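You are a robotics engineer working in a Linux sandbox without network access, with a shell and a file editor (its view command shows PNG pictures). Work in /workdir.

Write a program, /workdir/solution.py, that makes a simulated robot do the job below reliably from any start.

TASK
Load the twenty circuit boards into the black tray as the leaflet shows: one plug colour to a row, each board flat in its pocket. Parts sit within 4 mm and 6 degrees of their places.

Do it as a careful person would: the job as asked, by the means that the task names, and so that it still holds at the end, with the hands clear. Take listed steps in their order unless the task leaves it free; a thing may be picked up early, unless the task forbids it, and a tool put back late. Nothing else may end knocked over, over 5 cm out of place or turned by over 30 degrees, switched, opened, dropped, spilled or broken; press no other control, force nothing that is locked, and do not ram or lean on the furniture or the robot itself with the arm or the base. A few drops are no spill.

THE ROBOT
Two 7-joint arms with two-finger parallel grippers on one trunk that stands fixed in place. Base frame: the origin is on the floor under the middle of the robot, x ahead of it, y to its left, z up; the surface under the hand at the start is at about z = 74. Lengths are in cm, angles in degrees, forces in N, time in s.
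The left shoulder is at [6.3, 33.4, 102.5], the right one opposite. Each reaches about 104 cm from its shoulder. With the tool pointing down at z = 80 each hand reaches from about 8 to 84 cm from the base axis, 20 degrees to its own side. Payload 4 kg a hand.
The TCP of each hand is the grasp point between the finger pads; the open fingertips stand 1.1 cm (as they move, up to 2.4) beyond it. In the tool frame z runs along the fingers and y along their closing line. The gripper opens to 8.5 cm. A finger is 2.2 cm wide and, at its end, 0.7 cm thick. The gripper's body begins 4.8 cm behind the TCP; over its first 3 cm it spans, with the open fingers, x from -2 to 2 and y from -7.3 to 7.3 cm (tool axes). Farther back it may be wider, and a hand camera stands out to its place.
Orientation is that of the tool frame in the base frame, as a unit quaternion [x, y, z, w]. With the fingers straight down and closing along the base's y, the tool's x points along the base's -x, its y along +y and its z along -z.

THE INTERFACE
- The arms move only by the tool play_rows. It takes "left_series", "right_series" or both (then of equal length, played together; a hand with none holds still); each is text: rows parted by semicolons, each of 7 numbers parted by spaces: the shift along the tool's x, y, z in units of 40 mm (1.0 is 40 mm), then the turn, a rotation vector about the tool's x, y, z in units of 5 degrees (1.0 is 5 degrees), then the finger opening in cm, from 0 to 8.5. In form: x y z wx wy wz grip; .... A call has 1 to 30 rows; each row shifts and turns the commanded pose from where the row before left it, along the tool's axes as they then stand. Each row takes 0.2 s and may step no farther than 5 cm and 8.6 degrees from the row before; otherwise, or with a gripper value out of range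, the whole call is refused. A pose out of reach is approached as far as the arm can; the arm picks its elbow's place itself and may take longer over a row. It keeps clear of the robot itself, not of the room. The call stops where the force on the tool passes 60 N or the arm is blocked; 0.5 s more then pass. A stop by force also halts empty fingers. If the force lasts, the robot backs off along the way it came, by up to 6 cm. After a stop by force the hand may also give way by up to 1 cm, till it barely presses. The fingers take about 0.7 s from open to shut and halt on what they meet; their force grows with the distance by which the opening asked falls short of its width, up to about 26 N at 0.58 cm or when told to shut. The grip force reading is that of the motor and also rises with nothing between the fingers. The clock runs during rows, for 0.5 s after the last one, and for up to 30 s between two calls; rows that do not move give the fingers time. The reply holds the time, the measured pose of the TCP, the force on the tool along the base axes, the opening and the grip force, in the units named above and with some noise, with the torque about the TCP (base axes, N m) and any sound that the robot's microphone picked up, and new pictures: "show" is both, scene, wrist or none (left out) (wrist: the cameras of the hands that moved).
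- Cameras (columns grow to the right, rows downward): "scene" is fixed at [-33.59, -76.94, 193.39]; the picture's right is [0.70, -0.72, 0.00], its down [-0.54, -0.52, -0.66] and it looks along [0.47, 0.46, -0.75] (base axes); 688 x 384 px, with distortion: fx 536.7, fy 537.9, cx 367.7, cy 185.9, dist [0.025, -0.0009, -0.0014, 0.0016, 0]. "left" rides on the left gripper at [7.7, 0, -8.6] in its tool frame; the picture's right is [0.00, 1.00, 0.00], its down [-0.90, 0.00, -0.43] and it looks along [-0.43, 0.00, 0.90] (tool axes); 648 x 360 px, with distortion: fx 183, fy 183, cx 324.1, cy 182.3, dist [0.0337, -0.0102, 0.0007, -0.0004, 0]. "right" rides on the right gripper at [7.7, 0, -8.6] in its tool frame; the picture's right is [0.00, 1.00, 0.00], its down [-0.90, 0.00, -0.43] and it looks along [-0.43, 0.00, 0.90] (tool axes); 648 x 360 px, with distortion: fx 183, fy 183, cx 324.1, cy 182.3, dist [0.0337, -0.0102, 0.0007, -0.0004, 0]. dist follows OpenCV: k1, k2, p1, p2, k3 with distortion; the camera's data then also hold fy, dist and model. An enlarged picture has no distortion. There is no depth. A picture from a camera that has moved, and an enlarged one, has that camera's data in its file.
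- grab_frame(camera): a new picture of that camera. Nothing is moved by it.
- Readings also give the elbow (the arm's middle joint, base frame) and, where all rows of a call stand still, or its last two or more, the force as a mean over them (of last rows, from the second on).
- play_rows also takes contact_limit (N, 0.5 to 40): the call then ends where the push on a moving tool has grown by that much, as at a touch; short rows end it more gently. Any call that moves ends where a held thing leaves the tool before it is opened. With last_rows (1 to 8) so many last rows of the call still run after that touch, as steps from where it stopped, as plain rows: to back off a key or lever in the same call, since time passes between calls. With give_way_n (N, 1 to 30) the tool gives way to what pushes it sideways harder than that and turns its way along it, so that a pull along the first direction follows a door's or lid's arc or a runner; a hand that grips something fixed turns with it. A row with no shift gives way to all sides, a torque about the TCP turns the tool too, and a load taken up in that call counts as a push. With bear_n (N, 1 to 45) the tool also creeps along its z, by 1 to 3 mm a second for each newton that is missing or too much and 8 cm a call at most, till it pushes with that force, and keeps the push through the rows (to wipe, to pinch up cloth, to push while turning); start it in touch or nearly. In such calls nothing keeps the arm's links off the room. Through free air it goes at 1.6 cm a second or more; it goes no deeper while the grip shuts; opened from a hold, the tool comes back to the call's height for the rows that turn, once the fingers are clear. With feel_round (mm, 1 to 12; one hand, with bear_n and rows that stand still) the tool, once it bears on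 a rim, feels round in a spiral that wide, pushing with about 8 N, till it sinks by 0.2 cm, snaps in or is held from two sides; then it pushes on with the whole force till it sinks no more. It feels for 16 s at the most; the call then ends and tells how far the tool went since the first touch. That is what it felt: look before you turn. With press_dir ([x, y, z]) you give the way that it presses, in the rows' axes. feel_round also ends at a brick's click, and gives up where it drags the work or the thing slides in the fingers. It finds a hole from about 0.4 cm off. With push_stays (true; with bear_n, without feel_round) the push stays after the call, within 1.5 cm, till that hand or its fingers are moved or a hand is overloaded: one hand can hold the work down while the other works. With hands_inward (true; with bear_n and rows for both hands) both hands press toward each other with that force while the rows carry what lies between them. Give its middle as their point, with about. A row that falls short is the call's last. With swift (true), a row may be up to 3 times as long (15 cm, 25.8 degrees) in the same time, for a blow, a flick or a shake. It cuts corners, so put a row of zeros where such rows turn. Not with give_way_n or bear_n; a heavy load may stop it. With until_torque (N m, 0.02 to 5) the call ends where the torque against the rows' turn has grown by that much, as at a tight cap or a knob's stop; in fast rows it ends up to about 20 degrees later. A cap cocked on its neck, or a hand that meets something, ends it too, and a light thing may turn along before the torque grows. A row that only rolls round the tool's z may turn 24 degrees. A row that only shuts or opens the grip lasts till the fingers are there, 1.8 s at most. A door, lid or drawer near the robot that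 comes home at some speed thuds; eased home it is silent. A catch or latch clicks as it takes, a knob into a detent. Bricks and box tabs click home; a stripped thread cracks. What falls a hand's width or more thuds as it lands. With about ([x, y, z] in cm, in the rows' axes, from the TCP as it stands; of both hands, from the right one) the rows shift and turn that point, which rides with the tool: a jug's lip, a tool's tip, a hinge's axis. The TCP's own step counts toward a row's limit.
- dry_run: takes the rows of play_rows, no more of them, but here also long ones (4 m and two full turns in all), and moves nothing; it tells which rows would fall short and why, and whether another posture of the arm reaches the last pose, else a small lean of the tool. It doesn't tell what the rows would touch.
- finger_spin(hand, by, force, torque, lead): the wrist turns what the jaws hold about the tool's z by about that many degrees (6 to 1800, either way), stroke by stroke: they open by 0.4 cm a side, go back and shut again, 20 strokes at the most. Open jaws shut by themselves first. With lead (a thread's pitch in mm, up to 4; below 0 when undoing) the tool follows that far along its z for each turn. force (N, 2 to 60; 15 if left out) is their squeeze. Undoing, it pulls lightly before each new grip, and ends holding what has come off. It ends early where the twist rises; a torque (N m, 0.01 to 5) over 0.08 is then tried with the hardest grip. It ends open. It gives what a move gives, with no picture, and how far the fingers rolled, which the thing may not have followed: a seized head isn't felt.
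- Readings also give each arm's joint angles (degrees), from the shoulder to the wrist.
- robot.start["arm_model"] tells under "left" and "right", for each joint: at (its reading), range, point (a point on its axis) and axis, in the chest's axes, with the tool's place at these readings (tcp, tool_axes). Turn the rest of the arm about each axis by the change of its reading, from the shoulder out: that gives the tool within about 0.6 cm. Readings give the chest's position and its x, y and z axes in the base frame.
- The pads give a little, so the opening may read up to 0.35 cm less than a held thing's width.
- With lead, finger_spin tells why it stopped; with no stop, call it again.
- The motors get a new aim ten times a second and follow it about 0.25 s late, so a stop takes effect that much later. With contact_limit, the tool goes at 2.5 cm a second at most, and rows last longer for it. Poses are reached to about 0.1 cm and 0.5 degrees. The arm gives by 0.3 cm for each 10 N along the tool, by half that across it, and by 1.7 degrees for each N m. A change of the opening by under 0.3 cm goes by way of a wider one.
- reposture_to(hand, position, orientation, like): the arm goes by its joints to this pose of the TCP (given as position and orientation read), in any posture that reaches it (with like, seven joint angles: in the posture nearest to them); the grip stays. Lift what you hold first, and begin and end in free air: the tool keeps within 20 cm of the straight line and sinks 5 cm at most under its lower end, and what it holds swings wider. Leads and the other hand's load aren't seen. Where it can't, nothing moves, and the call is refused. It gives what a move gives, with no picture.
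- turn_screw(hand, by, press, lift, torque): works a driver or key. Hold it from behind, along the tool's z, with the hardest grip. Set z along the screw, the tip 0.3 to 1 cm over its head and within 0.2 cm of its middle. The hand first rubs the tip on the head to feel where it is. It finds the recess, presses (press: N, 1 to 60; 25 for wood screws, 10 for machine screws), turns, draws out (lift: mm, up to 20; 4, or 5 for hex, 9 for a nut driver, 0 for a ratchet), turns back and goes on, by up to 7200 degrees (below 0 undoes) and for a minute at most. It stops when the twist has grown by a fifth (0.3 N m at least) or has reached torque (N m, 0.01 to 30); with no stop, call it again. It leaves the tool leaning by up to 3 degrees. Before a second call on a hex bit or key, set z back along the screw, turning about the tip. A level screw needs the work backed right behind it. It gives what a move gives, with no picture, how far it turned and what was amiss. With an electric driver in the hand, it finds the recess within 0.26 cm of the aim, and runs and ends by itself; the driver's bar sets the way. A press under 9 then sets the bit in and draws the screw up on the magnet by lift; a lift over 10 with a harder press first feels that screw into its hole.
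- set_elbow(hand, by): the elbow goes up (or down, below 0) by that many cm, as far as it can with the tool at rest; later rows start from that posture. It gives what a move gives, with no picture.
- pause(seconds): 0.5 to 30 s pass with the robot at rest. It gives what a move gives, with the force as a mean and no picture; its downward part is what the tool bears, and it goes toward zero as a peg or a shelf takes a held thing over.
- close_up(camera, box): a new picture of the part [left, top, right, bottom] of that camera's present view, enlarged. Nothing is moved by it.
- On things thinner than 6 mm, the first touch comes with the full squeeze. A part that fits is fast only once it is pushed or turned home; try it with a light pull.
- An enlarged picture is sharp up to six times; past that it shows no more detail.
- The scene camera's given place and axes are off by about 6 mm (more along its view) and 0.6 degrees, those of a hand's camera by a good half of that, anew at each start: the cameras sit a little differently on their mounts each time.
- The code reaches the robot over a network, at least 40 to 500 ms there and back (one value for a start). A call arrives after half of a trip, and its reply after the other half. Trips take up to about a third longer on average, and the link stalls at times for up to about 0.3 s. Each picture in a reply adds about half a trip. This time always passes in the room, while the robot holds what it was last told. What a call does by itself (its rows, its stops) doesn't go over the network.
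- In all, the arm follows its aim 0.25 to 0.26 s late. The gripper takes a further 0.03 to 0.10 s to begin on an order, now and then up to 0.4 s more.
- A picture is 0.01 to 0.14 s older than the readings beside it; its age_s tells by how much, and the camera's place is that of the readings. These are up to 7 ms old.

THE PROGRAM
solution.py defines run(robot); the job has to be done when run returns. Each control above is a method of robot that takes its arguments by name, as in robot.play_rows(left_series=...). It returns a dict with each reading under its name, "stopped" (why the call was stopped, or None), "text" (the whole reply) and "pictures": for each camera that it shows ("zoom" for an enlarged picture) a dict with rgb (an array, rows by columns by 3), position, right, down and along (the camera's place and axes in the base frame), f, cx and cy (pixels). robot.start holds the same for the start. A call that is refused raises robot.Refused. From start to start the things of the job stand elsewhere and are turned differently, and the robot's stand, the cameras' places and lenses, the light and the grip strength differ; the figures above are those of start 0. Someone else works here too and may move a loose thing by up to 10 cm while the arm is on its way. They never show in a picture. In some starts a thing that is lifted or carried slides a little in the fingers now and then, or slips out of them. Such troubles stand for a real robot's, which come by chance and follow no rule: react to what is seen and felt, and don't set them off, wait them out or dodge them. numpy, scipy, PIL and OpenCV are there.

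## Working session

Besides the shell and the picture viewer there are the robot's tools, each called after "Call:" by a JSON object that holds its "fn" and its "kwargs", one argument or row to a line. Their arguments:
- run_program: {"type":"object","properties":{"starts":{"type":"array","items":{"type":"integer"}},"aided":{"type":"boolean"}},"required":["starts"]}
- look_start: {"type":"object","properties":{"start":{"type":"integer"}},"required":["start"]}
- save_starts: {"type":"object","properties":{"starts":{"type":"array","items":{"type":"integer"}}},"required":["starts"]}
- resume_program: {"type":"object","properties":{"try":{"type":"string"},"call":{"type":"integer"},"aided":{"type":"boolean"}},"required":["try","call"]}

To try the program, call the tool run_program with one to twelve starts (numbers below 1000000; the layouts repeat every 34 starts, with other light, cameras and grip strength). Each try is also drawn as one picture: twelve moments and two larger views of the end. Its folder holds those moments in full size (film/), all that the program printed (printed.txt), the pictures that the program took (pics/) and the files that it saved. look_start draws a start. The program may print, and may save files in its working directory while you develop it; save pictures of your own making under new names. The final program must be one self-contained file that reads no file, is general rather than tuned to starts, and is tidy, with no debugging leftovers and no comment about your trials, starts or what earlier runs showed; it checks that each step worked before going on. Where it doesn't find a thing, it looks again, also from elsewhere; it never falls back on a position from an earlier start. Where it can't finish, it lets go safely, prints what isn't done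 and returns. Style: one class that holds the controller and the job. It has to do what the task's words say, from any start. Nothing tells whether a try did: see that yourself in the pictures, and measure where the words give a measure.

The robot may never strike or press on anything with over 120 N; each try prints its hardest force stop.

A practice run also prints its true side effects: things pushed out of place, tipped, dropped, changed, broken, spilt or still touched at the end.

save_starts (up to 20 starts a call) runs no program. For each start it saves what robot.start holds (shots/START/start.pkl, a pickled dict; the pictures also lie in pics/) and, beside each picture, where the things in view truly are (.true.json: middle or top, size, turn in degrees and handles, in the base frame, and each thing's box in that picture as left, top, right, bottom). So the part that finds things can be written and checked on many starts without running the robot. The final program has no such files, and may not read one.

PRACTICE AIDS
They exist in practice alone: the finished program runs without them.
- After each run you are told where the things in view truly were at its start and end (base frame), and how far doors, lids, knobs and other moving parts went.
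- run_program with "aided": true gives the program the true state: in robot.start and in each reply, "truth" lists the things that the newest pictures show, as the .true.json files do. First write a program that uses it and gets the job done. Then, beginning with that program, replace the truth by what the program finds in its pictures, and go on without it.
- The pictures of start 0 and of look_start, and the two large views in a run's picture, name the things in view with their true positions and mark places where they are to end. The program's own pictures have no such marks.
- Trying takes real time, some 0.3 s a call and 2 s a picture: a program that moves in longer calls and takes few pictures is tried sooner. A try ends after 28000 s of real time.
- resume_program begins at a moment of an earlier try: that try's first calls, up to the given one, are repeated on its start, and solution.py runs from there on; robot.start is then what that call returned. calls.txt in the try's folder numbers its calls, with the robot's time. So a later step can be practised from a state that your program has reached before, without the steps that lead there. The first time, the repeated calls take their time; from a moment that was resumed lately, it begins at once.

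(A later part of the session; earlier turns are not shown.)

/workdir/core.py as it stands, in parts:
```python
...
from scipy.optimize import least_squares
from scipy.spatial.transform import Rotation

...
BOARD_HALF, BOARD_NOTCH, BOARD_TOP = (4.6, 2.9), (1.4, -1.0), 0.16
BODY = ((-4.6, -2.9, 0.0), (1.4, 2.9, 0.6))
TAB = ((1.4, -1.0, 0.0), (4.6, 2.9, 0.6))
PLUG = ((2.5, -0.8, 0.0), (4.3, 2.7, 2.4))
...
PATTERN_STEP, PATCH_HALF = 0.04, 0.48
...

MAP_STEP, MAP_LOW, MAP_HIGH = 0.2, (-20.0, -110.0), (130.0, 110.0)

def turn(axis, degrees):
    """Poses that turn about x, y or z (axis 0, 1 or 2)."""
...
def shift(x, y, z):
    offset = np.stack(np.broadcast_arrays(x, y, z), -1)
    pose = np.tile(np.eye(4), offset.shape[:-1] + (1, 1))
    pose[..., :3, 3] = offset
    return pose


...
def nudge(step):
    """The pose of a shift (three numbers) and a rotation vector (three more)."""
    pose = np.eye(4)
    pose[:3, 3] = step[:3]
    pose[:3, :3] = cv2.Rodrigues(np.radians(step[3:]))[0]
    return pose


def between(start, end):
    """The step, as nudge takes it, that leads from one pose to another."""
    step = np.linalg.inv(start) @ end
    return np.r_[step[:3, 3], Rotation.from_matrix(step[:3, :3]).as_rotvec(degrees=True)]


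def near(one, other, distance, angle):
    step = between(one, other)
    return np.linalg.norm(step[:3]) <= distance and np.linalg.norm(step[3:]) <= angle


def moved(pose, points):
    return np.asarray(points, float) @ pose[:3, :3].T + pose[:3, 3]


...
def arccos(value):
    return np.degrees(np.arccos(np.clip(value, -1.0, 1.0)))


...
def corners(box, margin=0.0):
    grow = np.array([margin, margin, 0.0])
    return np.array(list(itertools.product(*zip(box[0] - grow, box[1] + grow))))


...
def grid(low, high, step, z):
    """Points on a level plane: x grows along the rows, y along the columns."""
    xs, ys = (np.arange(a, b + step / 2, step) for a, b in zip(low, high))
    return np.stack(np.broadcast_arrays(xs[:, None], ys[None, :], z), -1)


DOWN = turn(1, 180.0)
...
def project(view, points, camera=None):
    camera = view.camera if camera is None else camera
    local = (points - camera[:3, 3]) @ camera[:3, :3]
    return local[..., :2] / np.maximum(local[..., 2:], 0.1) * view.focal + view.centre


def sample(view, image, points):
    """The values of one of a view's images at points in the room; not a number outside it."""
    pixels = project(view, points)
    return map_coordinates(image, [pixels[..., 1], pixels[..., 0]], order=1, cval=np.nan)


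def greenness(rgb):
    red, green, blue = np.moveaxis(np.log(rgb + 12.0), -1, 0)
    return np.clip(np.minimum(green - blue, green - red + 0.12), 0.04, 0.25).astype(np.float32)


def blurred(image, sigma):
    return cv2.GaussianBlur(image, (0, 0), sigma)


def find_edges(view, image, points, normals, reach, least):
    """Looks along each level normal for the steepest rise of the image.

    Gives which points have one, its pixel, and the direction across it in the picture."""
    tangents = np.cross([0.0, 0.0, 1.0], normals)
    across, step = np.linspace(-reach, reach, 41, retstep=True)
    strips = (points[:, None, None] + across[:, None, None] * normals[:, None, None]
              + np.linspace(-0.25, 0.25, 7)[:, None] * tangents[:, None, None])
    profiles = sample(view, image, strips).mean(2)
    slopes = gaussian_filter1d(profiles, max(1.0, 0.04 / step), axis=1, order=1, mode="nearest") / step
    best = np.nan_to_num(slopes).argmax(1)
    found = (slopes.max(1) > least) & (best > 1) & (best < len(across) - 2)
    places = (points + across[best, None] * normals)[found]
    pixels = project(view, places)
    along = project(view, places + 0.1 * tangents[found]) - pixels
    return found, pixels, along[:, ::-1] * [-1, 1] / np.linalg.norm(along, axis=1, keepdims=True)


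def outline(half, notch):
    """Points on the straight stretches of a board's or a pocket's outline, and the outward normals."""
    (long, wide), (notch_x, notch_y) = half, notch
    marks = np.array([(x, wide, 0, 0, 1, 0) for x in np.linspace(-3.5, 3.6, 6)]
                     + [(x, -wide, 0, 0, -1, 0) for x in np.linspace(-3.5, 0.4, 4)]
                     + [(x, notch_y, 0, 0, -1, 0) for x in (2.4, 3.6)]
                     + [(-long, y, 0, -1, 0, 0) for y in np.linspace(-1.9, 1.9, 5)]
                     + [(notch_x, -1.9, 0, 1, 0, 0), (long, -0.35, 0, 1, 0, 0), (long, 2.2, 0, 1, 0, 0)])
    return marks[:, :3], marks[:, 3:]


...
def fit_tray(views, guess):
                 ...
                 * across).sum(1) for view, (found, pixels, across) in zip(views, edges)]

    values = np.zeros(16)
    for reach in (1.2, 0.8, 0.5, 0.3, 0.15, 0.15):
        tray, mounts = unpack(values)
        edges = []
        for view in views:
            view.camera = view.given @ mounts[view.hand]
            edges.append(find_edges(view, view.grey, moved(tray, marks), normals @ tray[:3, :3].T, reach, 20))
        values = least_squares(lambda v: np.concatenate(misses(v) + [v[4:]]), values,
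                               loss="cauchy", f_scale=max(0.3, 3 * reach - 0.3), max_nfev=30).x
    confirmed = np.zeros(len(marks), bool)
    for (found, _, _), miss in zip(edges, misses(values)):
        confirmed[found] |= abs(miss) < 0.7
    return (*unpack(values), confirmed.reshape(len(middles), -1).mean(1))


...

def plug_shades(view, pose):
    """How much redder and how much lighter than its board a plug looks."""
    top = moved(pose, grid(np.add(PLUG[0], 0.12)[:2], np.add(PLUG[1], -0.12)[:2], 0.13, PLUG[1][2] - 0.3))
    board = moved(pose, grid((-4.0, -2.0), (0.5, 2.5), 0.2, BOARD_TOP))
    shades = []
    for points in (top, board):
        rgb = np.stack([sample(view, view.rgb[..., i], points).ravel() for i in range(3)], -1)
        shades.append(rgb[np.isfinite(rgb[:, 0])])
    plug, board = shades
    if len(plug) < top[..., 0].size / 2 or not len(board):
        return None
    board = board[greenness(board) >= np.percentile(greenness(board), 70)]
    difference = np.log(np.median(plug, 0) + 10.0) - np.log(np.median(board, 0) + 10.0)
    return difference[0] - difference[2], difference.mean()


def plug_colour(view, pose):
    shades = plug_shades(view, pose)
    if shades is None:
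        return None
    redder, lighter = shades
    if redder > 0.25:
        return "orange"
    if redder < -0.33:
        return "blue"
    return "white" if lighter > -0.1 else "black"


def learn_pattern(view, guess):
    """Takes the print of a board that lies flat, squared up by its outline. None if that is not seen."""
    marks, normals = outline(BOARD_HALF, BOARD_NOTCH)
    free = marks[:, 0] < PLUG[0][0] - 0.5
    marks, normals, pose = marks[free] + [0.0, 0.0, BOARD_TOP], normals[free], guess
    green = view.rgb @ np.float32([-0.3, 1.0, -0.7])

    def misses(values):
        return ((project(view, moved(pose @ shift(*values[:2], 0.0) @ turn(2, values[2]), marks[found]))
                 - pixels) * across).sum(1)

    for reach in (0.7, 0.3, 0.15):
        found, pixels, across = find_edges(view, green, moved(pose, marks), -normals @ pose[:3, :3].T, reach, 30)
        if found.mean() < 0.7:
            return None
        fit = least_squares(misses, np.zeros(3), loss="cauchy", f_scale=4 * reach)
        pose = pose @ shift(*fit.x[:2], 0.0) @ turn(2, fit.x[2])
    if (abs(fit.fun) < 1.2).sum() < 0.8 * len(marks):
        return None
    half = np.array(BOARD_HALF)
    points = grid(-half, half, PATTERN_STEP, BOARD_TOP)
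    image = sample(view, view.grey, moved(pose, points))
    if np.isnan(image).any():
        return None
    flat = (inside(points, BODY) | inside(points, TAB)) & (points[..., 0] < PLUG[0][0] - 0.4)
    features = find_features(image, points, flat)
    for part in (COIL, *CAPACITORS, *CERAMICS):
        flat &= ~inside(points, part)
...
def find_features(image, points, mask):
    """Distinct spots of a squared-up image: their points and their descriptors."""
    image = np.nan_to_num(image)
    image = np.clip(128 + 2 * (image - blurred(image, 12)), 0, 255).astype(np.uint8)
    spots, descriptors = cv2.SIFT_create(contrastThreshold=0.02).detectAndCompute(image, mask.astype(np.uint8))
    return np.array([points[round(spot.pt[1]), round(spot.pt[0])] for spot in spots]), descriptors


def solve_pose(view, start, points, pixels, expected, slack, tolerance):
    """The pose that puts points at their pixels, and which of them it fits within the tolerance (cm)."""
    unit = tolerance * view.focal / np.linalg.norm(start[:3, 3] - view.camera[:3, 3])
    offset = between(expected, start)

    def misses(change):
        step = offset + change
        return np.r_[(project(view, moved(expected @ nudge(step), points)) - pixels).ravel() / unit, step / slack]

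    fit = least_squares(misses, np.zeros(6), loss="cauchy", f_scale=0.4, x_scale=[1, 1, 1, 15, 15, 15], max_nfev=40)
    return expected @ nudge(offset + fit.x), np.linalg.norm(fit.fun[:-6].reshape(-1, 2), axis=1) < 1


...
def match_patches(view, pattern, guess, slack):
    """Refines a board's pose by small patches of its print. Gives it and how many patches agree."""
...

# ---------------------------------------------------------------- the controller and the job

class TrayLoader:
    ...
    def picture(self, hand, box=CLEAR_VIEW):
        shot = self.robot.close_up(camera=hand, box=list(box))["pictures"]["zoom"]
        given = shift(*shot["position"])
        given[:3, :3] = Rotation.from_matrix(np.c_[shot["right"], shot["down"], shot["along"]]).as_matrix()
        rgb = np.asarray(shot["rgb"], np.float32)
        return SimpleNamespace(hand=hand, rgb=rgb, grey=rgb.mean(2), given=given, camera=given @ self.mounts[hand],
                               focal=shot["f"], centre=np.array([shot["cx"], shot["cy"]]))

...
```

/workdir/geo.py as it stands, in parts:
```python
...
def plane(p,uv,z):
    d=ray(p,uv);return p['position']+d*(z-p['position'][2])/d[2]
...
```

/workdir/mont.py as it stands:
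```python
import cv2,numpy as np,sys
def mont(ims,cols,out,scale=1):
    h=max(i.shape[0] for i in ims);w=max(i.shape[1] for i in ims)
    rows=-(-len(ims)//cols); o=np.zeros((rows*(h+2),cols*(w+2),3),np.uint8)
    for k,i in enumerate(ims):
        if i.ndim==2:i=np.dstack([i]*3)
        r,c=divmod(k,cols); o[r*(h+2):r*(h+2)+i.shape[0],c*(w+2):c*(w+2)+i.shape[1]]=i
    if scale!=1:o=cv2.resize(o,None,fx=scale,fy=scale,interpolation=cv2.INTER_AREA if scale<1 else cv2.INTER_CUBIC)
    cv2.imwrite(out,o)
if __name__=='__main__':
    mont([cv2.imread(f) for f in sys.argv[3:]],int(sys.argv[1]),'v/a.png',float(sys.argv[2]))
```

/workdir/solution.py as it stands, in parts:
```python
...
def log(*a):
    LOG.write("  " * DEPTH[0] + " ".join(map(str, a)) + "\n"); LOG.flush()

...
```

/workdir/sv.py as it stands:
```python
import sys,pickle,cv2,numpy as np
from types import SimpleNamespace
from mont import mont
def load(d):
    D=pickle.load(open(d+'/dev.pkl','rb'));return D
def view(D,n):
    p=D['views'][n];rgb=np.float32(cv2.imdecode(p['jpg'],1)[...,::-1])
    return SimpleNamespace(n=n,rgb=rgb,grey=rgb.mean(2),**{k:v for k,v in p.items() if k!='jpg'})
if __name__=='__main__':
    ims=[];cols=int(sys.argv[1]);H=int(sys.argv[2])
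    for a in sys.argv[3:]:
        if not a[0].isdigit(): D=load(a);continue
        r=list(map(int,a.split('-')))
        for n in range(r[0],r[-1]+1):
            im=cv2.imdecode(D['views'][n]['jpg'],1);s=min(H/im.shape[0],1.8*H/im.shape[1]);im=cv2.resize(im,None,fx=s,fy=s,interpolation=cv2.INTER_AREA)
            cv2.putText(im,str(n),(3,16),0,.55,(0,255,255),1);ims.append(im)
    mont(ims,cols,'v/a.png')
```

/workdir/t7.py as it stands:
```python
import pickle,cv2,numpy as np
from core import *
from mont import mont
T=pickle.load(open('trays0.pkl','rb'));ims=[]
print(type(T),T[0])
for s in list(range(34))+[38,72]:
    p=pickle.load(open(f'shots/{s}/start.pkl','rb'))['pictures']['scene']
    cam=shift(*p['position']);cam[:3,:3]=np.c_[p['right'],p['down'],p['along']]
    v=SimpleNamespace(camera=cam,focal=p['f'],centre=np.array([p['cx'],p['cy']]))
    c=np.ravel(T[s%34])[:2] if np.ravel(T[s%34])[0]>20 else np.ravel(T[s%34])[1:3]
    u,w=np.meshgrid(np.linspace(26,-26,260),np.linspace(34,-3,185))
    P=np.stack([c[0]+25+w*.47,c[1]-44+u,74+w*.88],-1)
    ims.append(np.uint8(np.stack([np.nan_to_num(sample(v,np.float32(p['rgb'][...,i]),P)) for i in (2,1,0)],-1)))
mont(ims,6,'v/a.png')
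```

View /workdir/v/a.png

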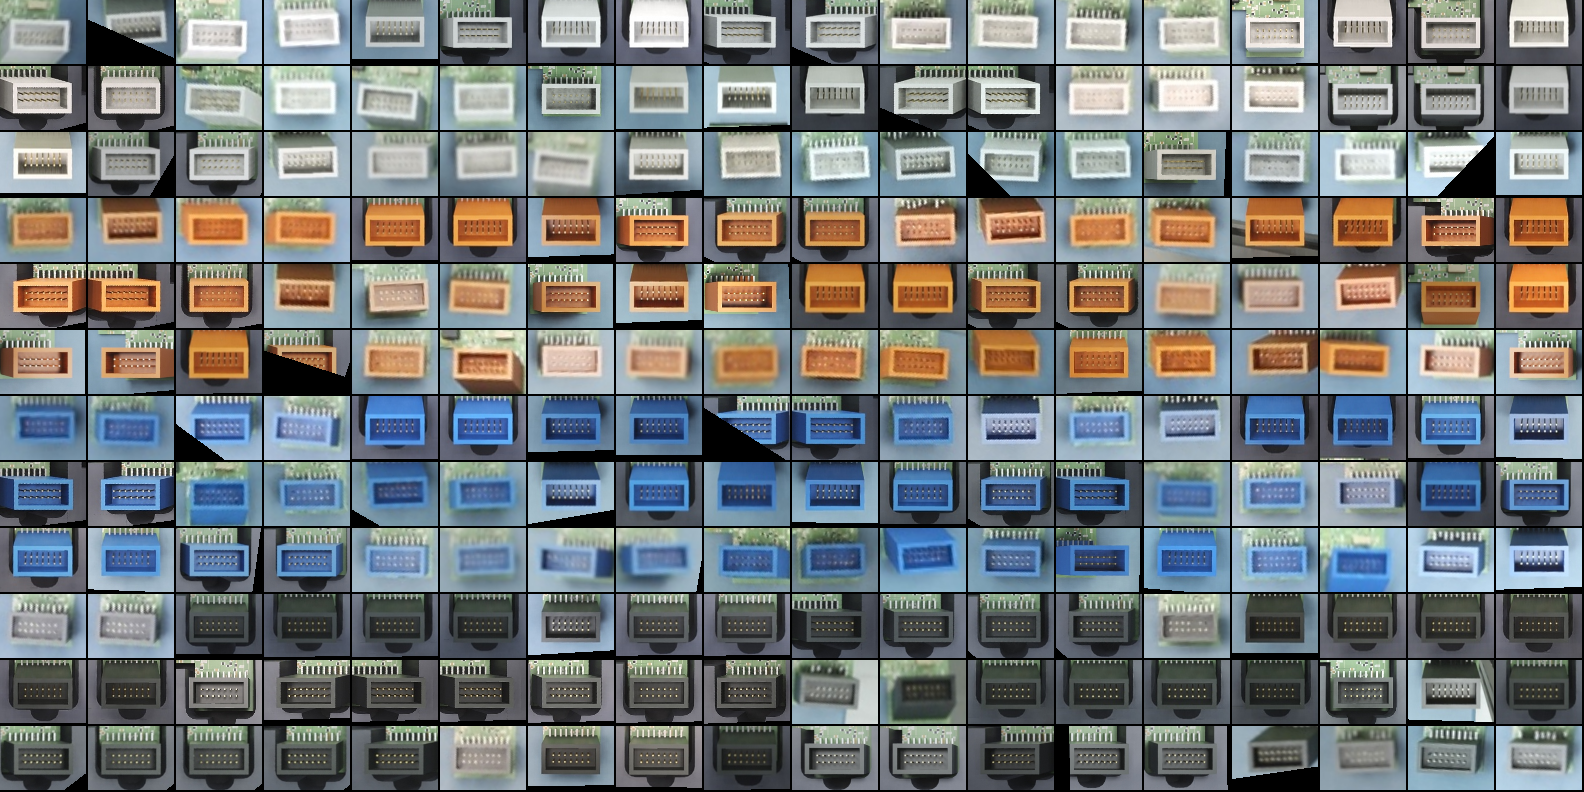

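```bash
cd /workdir && sed -i 's/^    c=np.ravel.*/    c=T[s%34][0]/' t7.py && python3 t7.py
```

```text
<class 'dict'> (array([55.5,  5. ]), np.float64(0.0))
```

View /workdir/v/a.png

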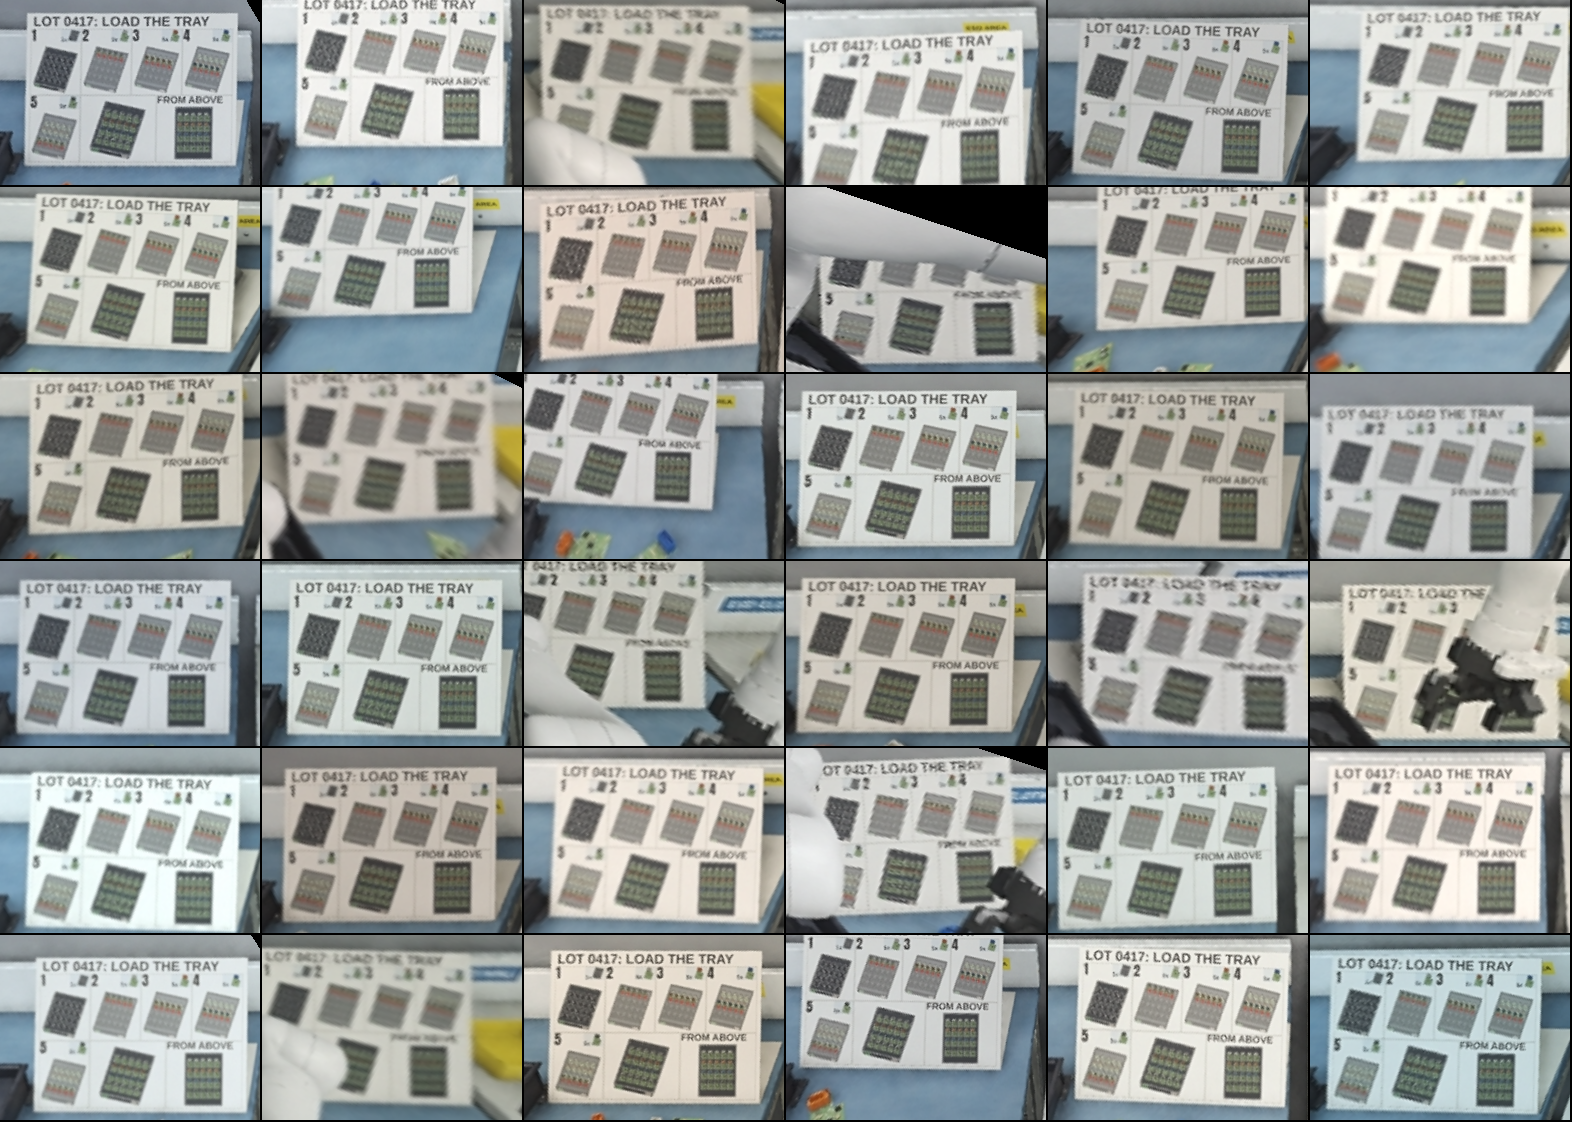

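```bash
cd /workdir && cat > t8.py <<'E'
from core import *
import sv
from mont import mont
ims=[]
for d,ns in (('010_start1',(15,29,45)),('010_start2',(21,44,38)),('010_start5',(22,32,42)),('009_start8',(16,22,25)),('009_start3',(17,21,36)),('009_start4',(14,23,36))):
    D=sv.load('runs/'+d)
    for n in ns:
        v=sv.view(D,n);g=greenness(blurred(v.rgb,1.5));im=np.uint8(v.rgb[...,::-1]).copy()
        im[g>.075]=(0,255,255);im[g>.11]=(0,0,255);ims.append(im)
mont(ims,3,'v/a.png',.7)
E
python3 t8.py
```

```text
(no output)
```

View /workdir/v/a.png

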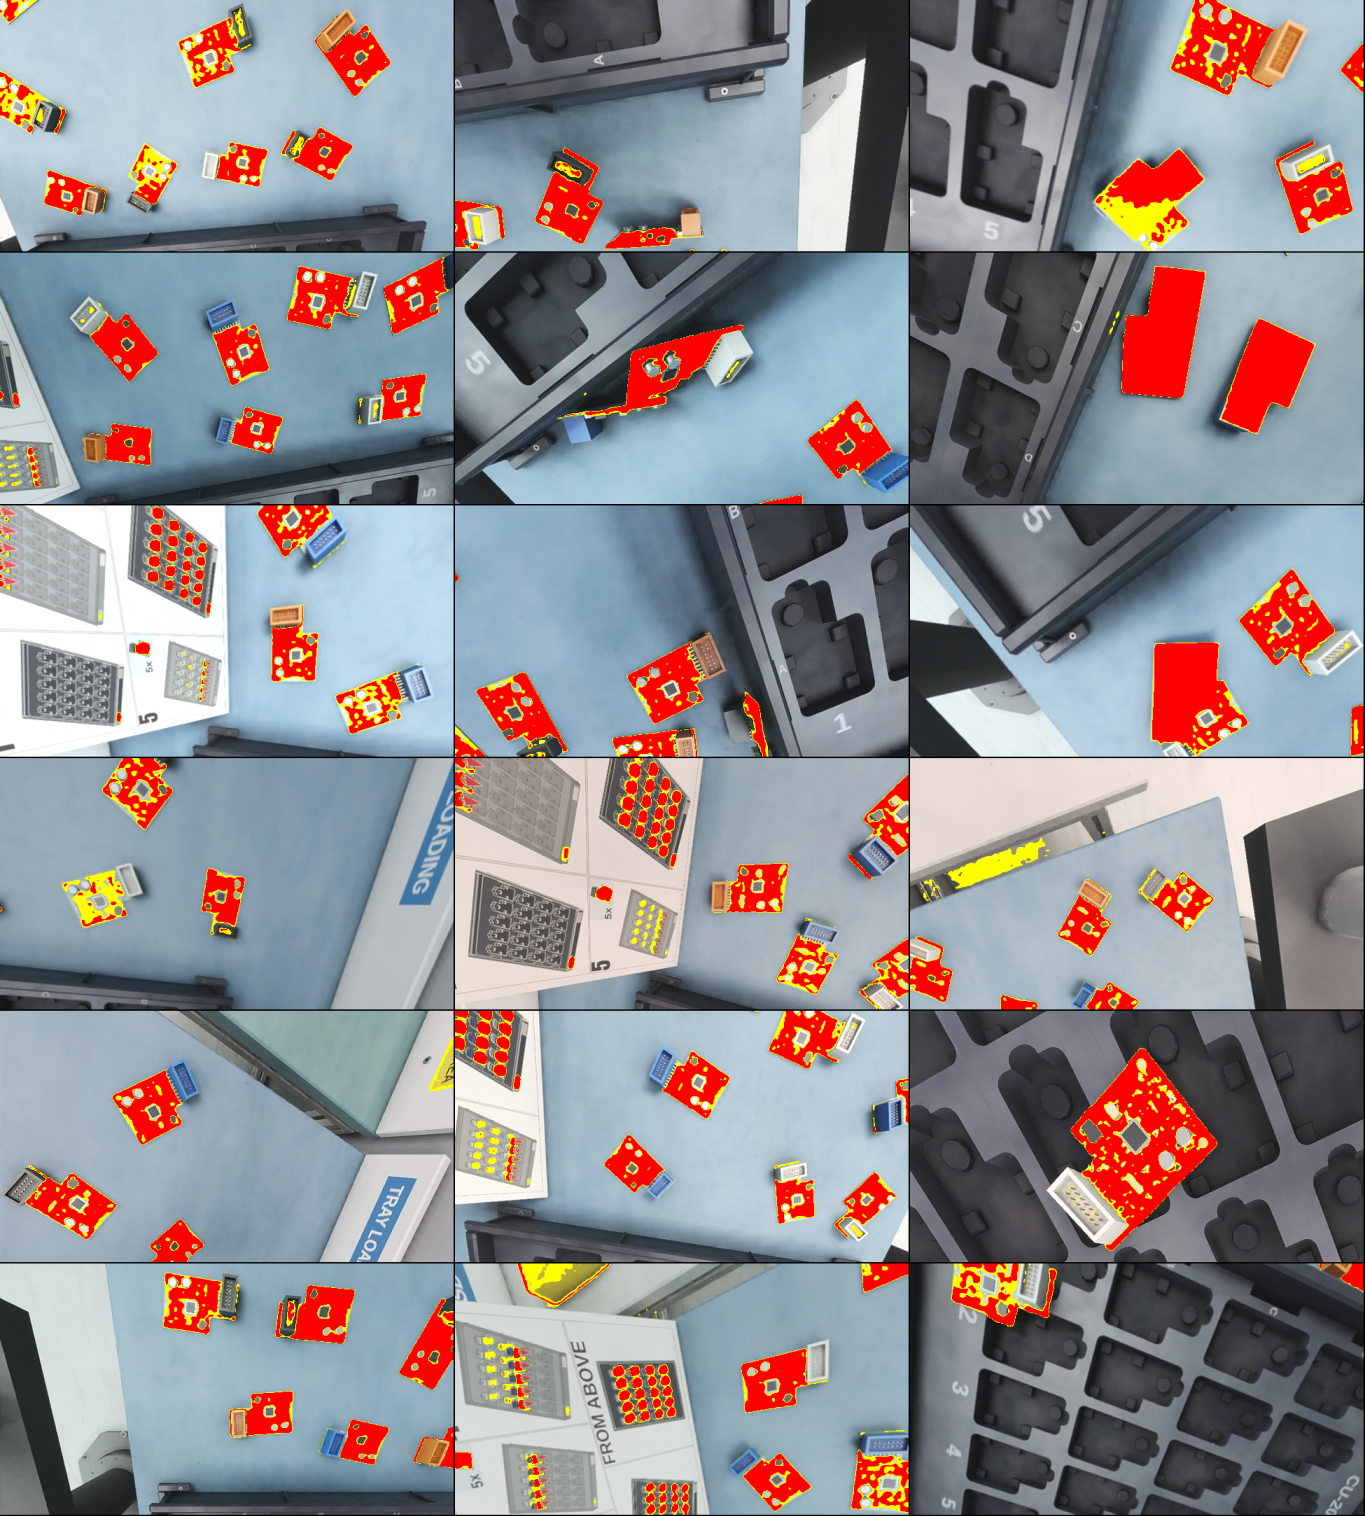

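```bash
cd /workdir && cp core.py core_v1.py && python3 - <<'E'
s=open('core.py').read()
def swap(a,b,new):
    global s
    i=s.index(a);j=s.index(b,i);s=s[:i]+new+s[j:]

swap('def find_edges','def outline','''def find_edges(view, image, frame, points, normals, reach, least):
    """Looks along each normal, which lies in the frame's x-y plane, for the steepest rise of the image.

    Gives which points have one, its pixel, and the direction across it in the picture."""
    tangents = np.cross([0.0, 0.0, 1.0], normals)
    across, step = np.linspace(-reach, reach, 41, retstep=True)
    strips = (points[:, None, None] + across[:, None, None] * normals[:, None, None]
              + np.linspace(-0.25, 0.25, 7)[:, None] * tangents[:, None, None])
    profiles = sample(view, image, moved(frame, strips)).mean(2)
    slopes = gaussian_filter1d(profiles, max(1.0, 0.04 / step), axis=1, order=1, mode="nearest") / step
    best = np.nan_to_num(slopes).argmax(1)
    found = (slopes.max(1) > least) & (best > 1) & (best < len(across) - 2)
    places = (points + across[best, None] * normals)[found]
    pixels = project(view, moved(frame, places))
    along = project(view, moved(frame, places + 0.1 * tangents[found])) - pixels
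    return found, pixels, along[:, ::-1] * [-1, 1] / np.linalg.norm(along, axis=1, keepdims=True)


''')
s=s.replace('find_edges(view, view.grey, moved(tray, marks), normals @ tray[:3, :3].T, reach, 20)','find_edges(view, view.grey, tray, marks, normals, reach, 20)')

swap('def plug_shades','    half = np.array(BOARD_HALF)','''def plug_shades(view, pose):
    """How much lighter, redder and bluer than its board a plug looks, or None if that is not seen.

    Glare falls on the board and the plug's top alike, so it cancels out."""
    top = grid(np.add(PLUG[0], 0.08)[:2], np.add(PLUG[1], -0.08)[:2], 0.08, PLUG[1][2] - 0.1)
    plug, board = (np.stack([sample(view, view.rgb[..., i], moved(pose, points)).ravel() for i in range(3)], -1)
                   for points in (top, grid((-3.0, -2.5), (1.2, 2.5), 0.15, BOARD_TOP)))
    if np.isnan(plug).any() or np.isnan(board).any() or slant(view, pose) > 60:
        return None
    board = board[greenness(board) >= np.percentile(greenness(board), 70)]
    difference = np.log(plug + 10.0) - np.log(np.median(board, 0) + 10.0)
    redder = difference[:, 0] - difference[:, 2]
    return np.percentile([difference.mean(1), redder, -redder], 85, axis=1)


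def plug_colour(shades):
    lighter, redder, bluer = np.mean(shades, 0)
    if redder > 0.2:
        return "orange"
    if bluer > 0.28:
        return "blue"
    return "white" if lighter > 0.06 else "black"


def fit_outline(view, image, pose, marks, normals, freedoms, least):
    """Fits a board's pose to the edges where an image rises into it. Also gives each mark's miss."""
    def misses(values):
        return ((project(view, moved(pose @ nudge(values @ freedoms), marks[found])) - pixels) * across).sum(1) / scale

    errors = np.full(len(marks), np.inf)
    for reach in (0.7, 0.5, 0.3, 0.15):
        found, pixels, across = find_edges(view, image, pose, marks, -normals, reach, least)
        if found.mean() < 0.6:
            return pose, errors
        scale = view.focal / np.linalg.norm(pose[:3, 3] - view.camera[:3, 3])
        fit = least_squares(misses, np.zeros(len(freedoms)), loss="cauchy", f_scale=reach / 8,
                            x_scale=freedoms @ STEP_SIZES, max_nfev=40)
        pose = pose @ nudge(fit.x @ freedoms)
    errors[found] = abs(fit.fun)
    return pose, errors


def learn_pattern(view, guess):
    """Takes the print of a board that lies flat, squared up by its outline. None if that is not seen."""
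    marks, normals = outline(BOARD_HALF, BOARD_NOTCH)
    free = marks[:, 0] < PLUG[0][0] - 0.5
    pose, errors = fit_outline(view, view.rgb @ np.float32([-0.3, 1.0, -0.7]), guess,
                               marks[free] + [0.0, 0.0, BOARD_TOP], normals[free], np.eye(6)[[0, 1, 5]], 30)
    if np.mean(errors < 0.04) < 0.8:
        return None
''')

swap('def solve_pose','# ---------------------------------------------------------------- the controller','''def match_patches(view, pattern, guess, slack=4 * STEP_SIZES):
    """Refines a board's pose by small patches of its print. Gives how many agree, and the pose."""
    def misses(change):
        seen = project(view, moved(guess @ nudge(step + change), points))
        return np.r_[(seen - pixels).ravel() / (tolerance * scale), (step + change) / slack]

    step, scale = np.zeros(6), view.focal / np.linalg.norm(guess[:3, 3] - view.camera[:3, 3])
    for reach, tolerance in ((0.48, 0.2), (0.28, 0.08), (0.2, 0.04)):
        pose, half = guess @ nudge(step), np.full(2, PATCH_HALF + reach)
        window = grid(-half, half, PATTERN_STEP, 0.0)
        points, places = [], []
        for point, patch in pattern.patches:
            image = np.nan_to_num(sample(view, view.grey, moved(pose, point + window)))
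            scores = cv2.matchTemplate(blurred(image, 0.7), blurred(patch, 0.8), cv2.TM_CCOEFF_NORMED)
            _, best, _, (column, row) = cv2.minMaxLoc(scores)
            if best > 0.6 and 0 < min(row, column) and max(row, column) < len(scores) - 1:
                sides = np.array([scores[[row - 1, row + 1], column], scores[row, [column - 1, column + 1]]])
                peak = [row, column] + (sides[:, 1] - sides[:, 0]) / (4 * best - 2 * sides.sum(1) + 1e-6)
                points.append(point)
                places.append(point + np.r_[peak * PATTERN_STEP - reach, 0.0])
        if len(points) < 5:
            return 0, guess
        pixels = project(view, moved(pose, places))
        fit = least_squares(misses, np.zeros(6), loss="cauchy", f_scale=0.4, x_scale=STEP_SIZES, max_nfev=40)
        step = step + fit.x
    return np.sum(np.linalg.norm(fit.fun[:-6].reshape(-1, 2), axis=1) < 1), guess @ nudge(step)


def plane_poses(view, points, pixels):
    """The two poses of a board that put points of one of its faces at their pixels."""
    _, turns, shifts, _ = cv2.solvePnPGeneric(points * [1.0, 1.0, 0.0], (pixels - view.centre) / view.focal,
                                              np.eye(3), None, flags=cv2.SOLVEPNP_IPPE)
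    steps = [np.r_[offset.ravel(), np.degrees(angles.ravel())] for angles, offset in zip(turns, shifts)]
    return [view.camera @ nudge(step) @ shift(0.0, 0.0, -points[0, 2]) for step in steps if np.isfinite(step).all()]


def find_faces(view, pattern, plane, reach):
    """Fits, as match_patches gives them, of the boards whose print shows on or about a plane."""
    points = grid((-reach, -reach), (reach, reach), PATTERN_STEP, BOARD_TOP)
    image = sample(view, view.grey, moved(plane, points))
    places, descriptors = find_features(image, points, np.isfinite(image))
    if len(places) < 6:
        return []
    known, known_descriptors = pattern.features
    pairs = [best for best, second in cv2.BFMatcher().knnMatch(descriptors, known_descriptors, k=2)
             if best.distance < 0.82 * second.distance]
    known, places = known[[pair.trainIdx for pair in pairs]], places[[pair.queryIdx for pair in pairs]]
    fits = []
    while len(known) >= 6 and len(fits) < 8:
        affine, agree = cv2.estimateAffine2D(np.float32(known[:, :2]), np.float32(places[:, :2]),
                                             ransacReprojThreshold=0.2)
        if affine is None or agree.sum() < 6:
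            break
        agree = agree.ravel() > 0
        if 0.15 < np.linalg.det(affine[:, :2]) < 5.0:
            pixels = project(view, moved(plane, places[agree]))
            fits += [match_patches(view, pattern, pose) for pose in plane_poses(view, known[agree], pixels)]
        known, places = known[~agree], places[~agree]
    return fits


def find_backs(view):
    """Fits of the boards that show their plain back: how many marks of the outline agree, and the pose."""
    def spread(polygon):
        m = cv2.moments(np.float32(polygon))
        return (np.array([m["m10"], m["m01"]]) / m["m00"],
                np.linalg.cholesky(np.array([[m["mu20"], m["mu11"]], [m["mu11"], m["mu02"]]]) / m["m00"]))

    smooth, size = blurred(view.rgb, 1.3), int(view.focal / 50) | 1
    rough = cv2.morphologyEx(smooth, cv2.MORPH_GRADIENT, np.ones((3, 3))).max(2)
    plain = cv2.morphologyEx(np.uint8((greenness(smooth) > 0.06) & (rough < 4)), cv2.MORPH_OPEN, np.ones((size, size)))
    marks, normals = outline(BOARD_HALF, BOARD_NOTCH)
    middle, shape = spread(BOARD_CORNERS[:, :2])
    turned = (marks[:, :2] - middle) @ np.linalg.inv(shape).T @ turn(2, np.arange(0.0, 360.0, 4.0))[:, :2, :2]
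    fits = []
    for contour in cv2.findContours(plain, cv2.RETR_EXTERNAL, cv2.CHAIN_APPROX_NONE)[0]:
        if cv2.contourArea(contour) > (view.focal / 9) ** 2:
            centre, stretch = spread(contour)
            guesses = turned @ stretch.T + centre
            gaps = KDTree(contour[:, 0]).query(guesses)[0].mean(1)
            colour = np.median(smooth[cv2.fillPoly(np.zeros_like(plain), [contour], 1) > 0], 0)
            likeness = -np.sqrt(np.linalg.norm(view.rgb - colour, axis=2) + 8.0)
            for guess in plane_poses(view, marks, guesses[gaps.argmin()]):
                pose, errors = fit_outline(view, likeness, guess, marks, normals, np.eye(6), 3)
                if np.mean(errors < 0.07) > 0.75:
                    fits.append((np.exp(-errors / 0.1).sum(), pose))
    return fits


def same_board(one, other):
    return near(one, other, 2.0, 20.0) and abs(one[2, 3] - other[2, 3]) < 0.8


def distinct(fits):
    """The pose of each board among the fits that have enough support."""
    poses = []
    for support, pose in sorted(fits, key=lambda fit: -fit[0]):
        if support >= 8 and not any(near(pose, other, 2.0, 180.0) and support < 15 or same_board(pose, other)
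                                    for other in poses):
            poses.append(pose)
    return poses


def fit_board(view, pattern, guess):
    """The pose of the board that a close view shows nearest to the guess, or None."""
    if slant(view, guess) > 90:
        fits = find_backs(view)
    else:
        fits = [match_patches(view, pattern, guess)]
        if fits[0][0] < 0.6 * len(pattern.patches):
            fits += find_faces(view, pattern, guess @ shift(-1.2, 0.0, 0.0), 6.6)
    return min(distinct(fits), key=lambda pose: np.linalg.norm(between(guess, pose) / STEP_SIZES), default=None)


def find_boards(view, pattern, point):
    """The poses of all boards that a close view shows around a point, however they lie."""
    square = shift(*point)
    square[:3, :3] = (view.camera @ DOWN)[:3, :3]
    planes = [square] + [square @ turn(2, side) @ turn(1, 52.0) for side in range(0, 360, 72)]
    return distinct(find_backs(view) + [fit for plane in planes for fit in find_faces(view, pattern, plane, 9.0)])


''')
s=s.replace('''def greenness(rgb)''','''def slant(view, pose):
    """The angle at which a view meets the face of a board; over 90 degrees it sees the back."""
    towards = view.camera[:3, 3] - pose[:3, 3]
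    return arccos(towards @ pose[:3, 2] / np.linalg.norm(towards))


def greenness(rgb)''')
s=s.replace('from scipy.spatial.transform','from scipy.spatial import KDTree\nfrom scipy.spatial.transform')
s=s.replace('BODY = ((','BOARD_CORNERS = np.array([(-4.6, -2.9, 0), (1.4, -2.9, 0), (1.4, -1, 0), (4.6, -1, 0), (4.6, 2.9, 0), (-4.6, 2.9, 0)])\nBODY = ((')
s=s.replace('MAP_STEP, MAP_LOW','STEP_SIZES = np.array([1.0, 1.0, 1.0, 15.0, 15.0, 15.0])  # shifts and turns that move a board about alike\nMAP_STEP, MAP_LOW',1)
open('core.py','w').write(s)
E
cat > t9.py <<'E'
from core import *
import core,sv,time,sys
from mont import mont
ims=[]
def draw(im,v,pose,c=(0,0,255)):
    cv2.polylines(im,[np.int32(project(v,moved(pose,BOARD_CORNERS))*8)],True,c,1,cv2.LINE_AA,3)
    cv2.polylines(im,[cv2.convexHull(np.int32(project(v,moved(pose,corners(PLUG)))*8))],True,(255,0,255),1,cv2.LINE_AA,3)
    cv2.putText(im,'z%.1f t%.0f'%(pose[2,3],arccos(pose[2,2])),tuple(np.int32(project(v,pose[:3,3]))),0,.6,(0,0,0),2)
if __name__=='__main__':
  for d,ns in (('010_start1',(29,32,45,48)),('010_start2',(29,35,38,44,47,50)),('010_start5',(36,39,42,45,48))):
    D=sv.load('runs/'+d)
    for n in ns:
        v=sv.view(D,n);im=np.uint8(v.rgb[...,::-1]).copy();t=time.time()
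        for pose in find_boards(v,D['pattern'],moved(v.camera,(0,0,22))): draw(im,v,pose)
        print(n,'%.1f'%(time.time()-t),[('%.1f'%a,p[:3,3].round(1),int(arccos(p[2,2]))) for a,p in find_backs(v)]);ims.append(im)
  mont(ims,3,'v/a.png',.8)
E
OMP_NUM_THREADS=1 python3 t9.py
```

```text
29 0.5 []
32 1.2 []
45 0.6 [('17.7', array([ 44.4, -32.1,  76.7]), 175), ('17.6', array([ 44.4, -32.1,  76.7]), 175)]
48 1.0 []
29 0.6 [('19.1', array([26.8, 15.7, 75.8]), 167)]
35 2.4 [('18.7', array([58.3, 16.2, 75.9]), 165), ('18.8', array([58.3, 16.2, 75.9]), 165)]
38 0.4 [('18.6', array([56.5, 24.2, 75.9]), 166), ('18.2', array([58.1, 13.9, 76. ]), 164), ('18.3', array([58.1, 13.9, 75.9]), 164)]
44 0.4 []
47 0.4 [('18.8', array([ 58.6, -36.9,  75.8]), 167)]
50 0.3 [('18.3', array([ 58.6, -36.9,  75.9]), 167), ('18.6', array([ 58.6, -36.9,  75.9]), 167)]
36 0.4 []
39 0.3 [('18.8', array([73. , 30.3, 75.9]), 167), ('19.0', array([73. , 30.3, 75.9]), 167)]
42 0.6 [('18.0', array([ 44.4, -30.7,  76.3]), 163), ('18.0', array([ 44.4, -30.7,  76.3]), 163)]
45 0.3 []
48 0.4 []
```

View /workdir/v/a.png

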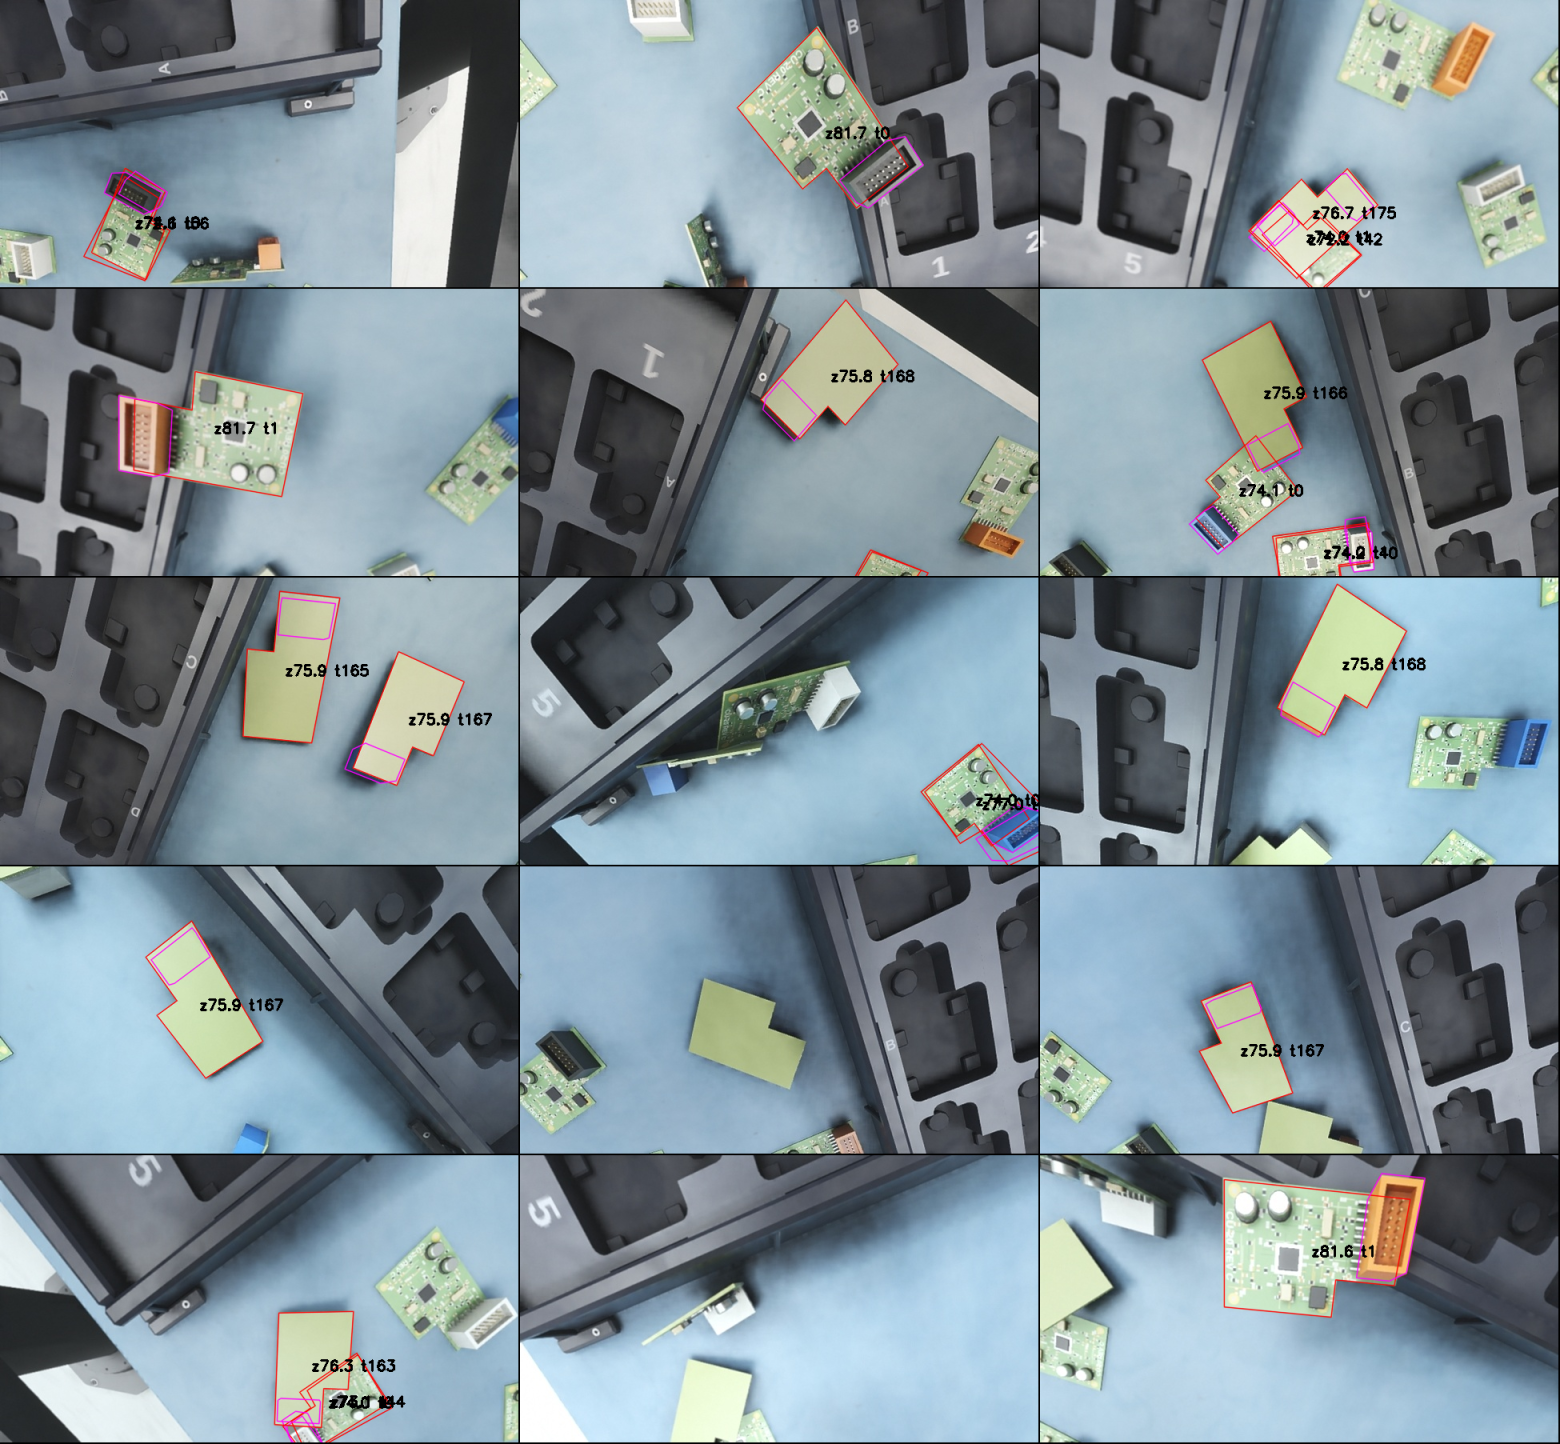

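```bash
cd /workdir && cat > t10.py <<'E'
from core import *
import sv
from mont import mont
ims=[]
def box(im,v,T,b,c):
    P=project(v,moved(T,corners(b)))
    for i in range(8):
        for k in (1,2,4):
            if not i&k: cv2.line(im,tuple(np.int32(P[i]*3+1)),tuple(np.int32(P[i|k]*3+1)),c,1,cv2.LINE_AA)
for d,n,sx,sy in (('010_start1',29,-1,1),('010_start1',42,-1,-1),('010_start2',29,-1,1),('010_start2',44,-1,-1),('010_start5',42,-1,-1),('010_start1',15,1,1)):
    D=sv.load('runs/'+d);v=sv.view(D,n);T=D['tray'];im=cv2.resize(np.uint8(np.clip(v.rgb[...,::-1]*1.7,0,255)),None,fx=3,fy=3,interpolation=cv2.INTER_CUBIC)
    box(im,v,T,((sx*22.2,sy*21.6,-4.5),(sx*27,sy*23,-2.7)),(0,0,255));box(im,v,T,((-28.3,sy*19.7,3.15),(28.3,sy*21,3.15)),(0,255,0));box(im,v,T,((-28.3,sy*21,-4.5),(28.3,sy*21,-4.5)),(0,255,255))
    c=project(v,moved(T,(sx*21,sy*21,-1)))*3
    ims.append(cv2.getRectSubPix(im,(720,560),tuple(map(float,np.clip(c,(360,280),(1944-360,1077-280))))))
mont(ims,3,'v/a.png',.7)
E
python3 t10.py; grep -c "dry_run" runs/009*/log.txt; grep -h "dry_run" runs/009*/log.txt | head -5
```

```text
runs/009_start0/log.txt:0
runs/009_start3/log.txt:0
runs/009_start4/log.txt:0
runs/009_start8/log.txt:0
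```

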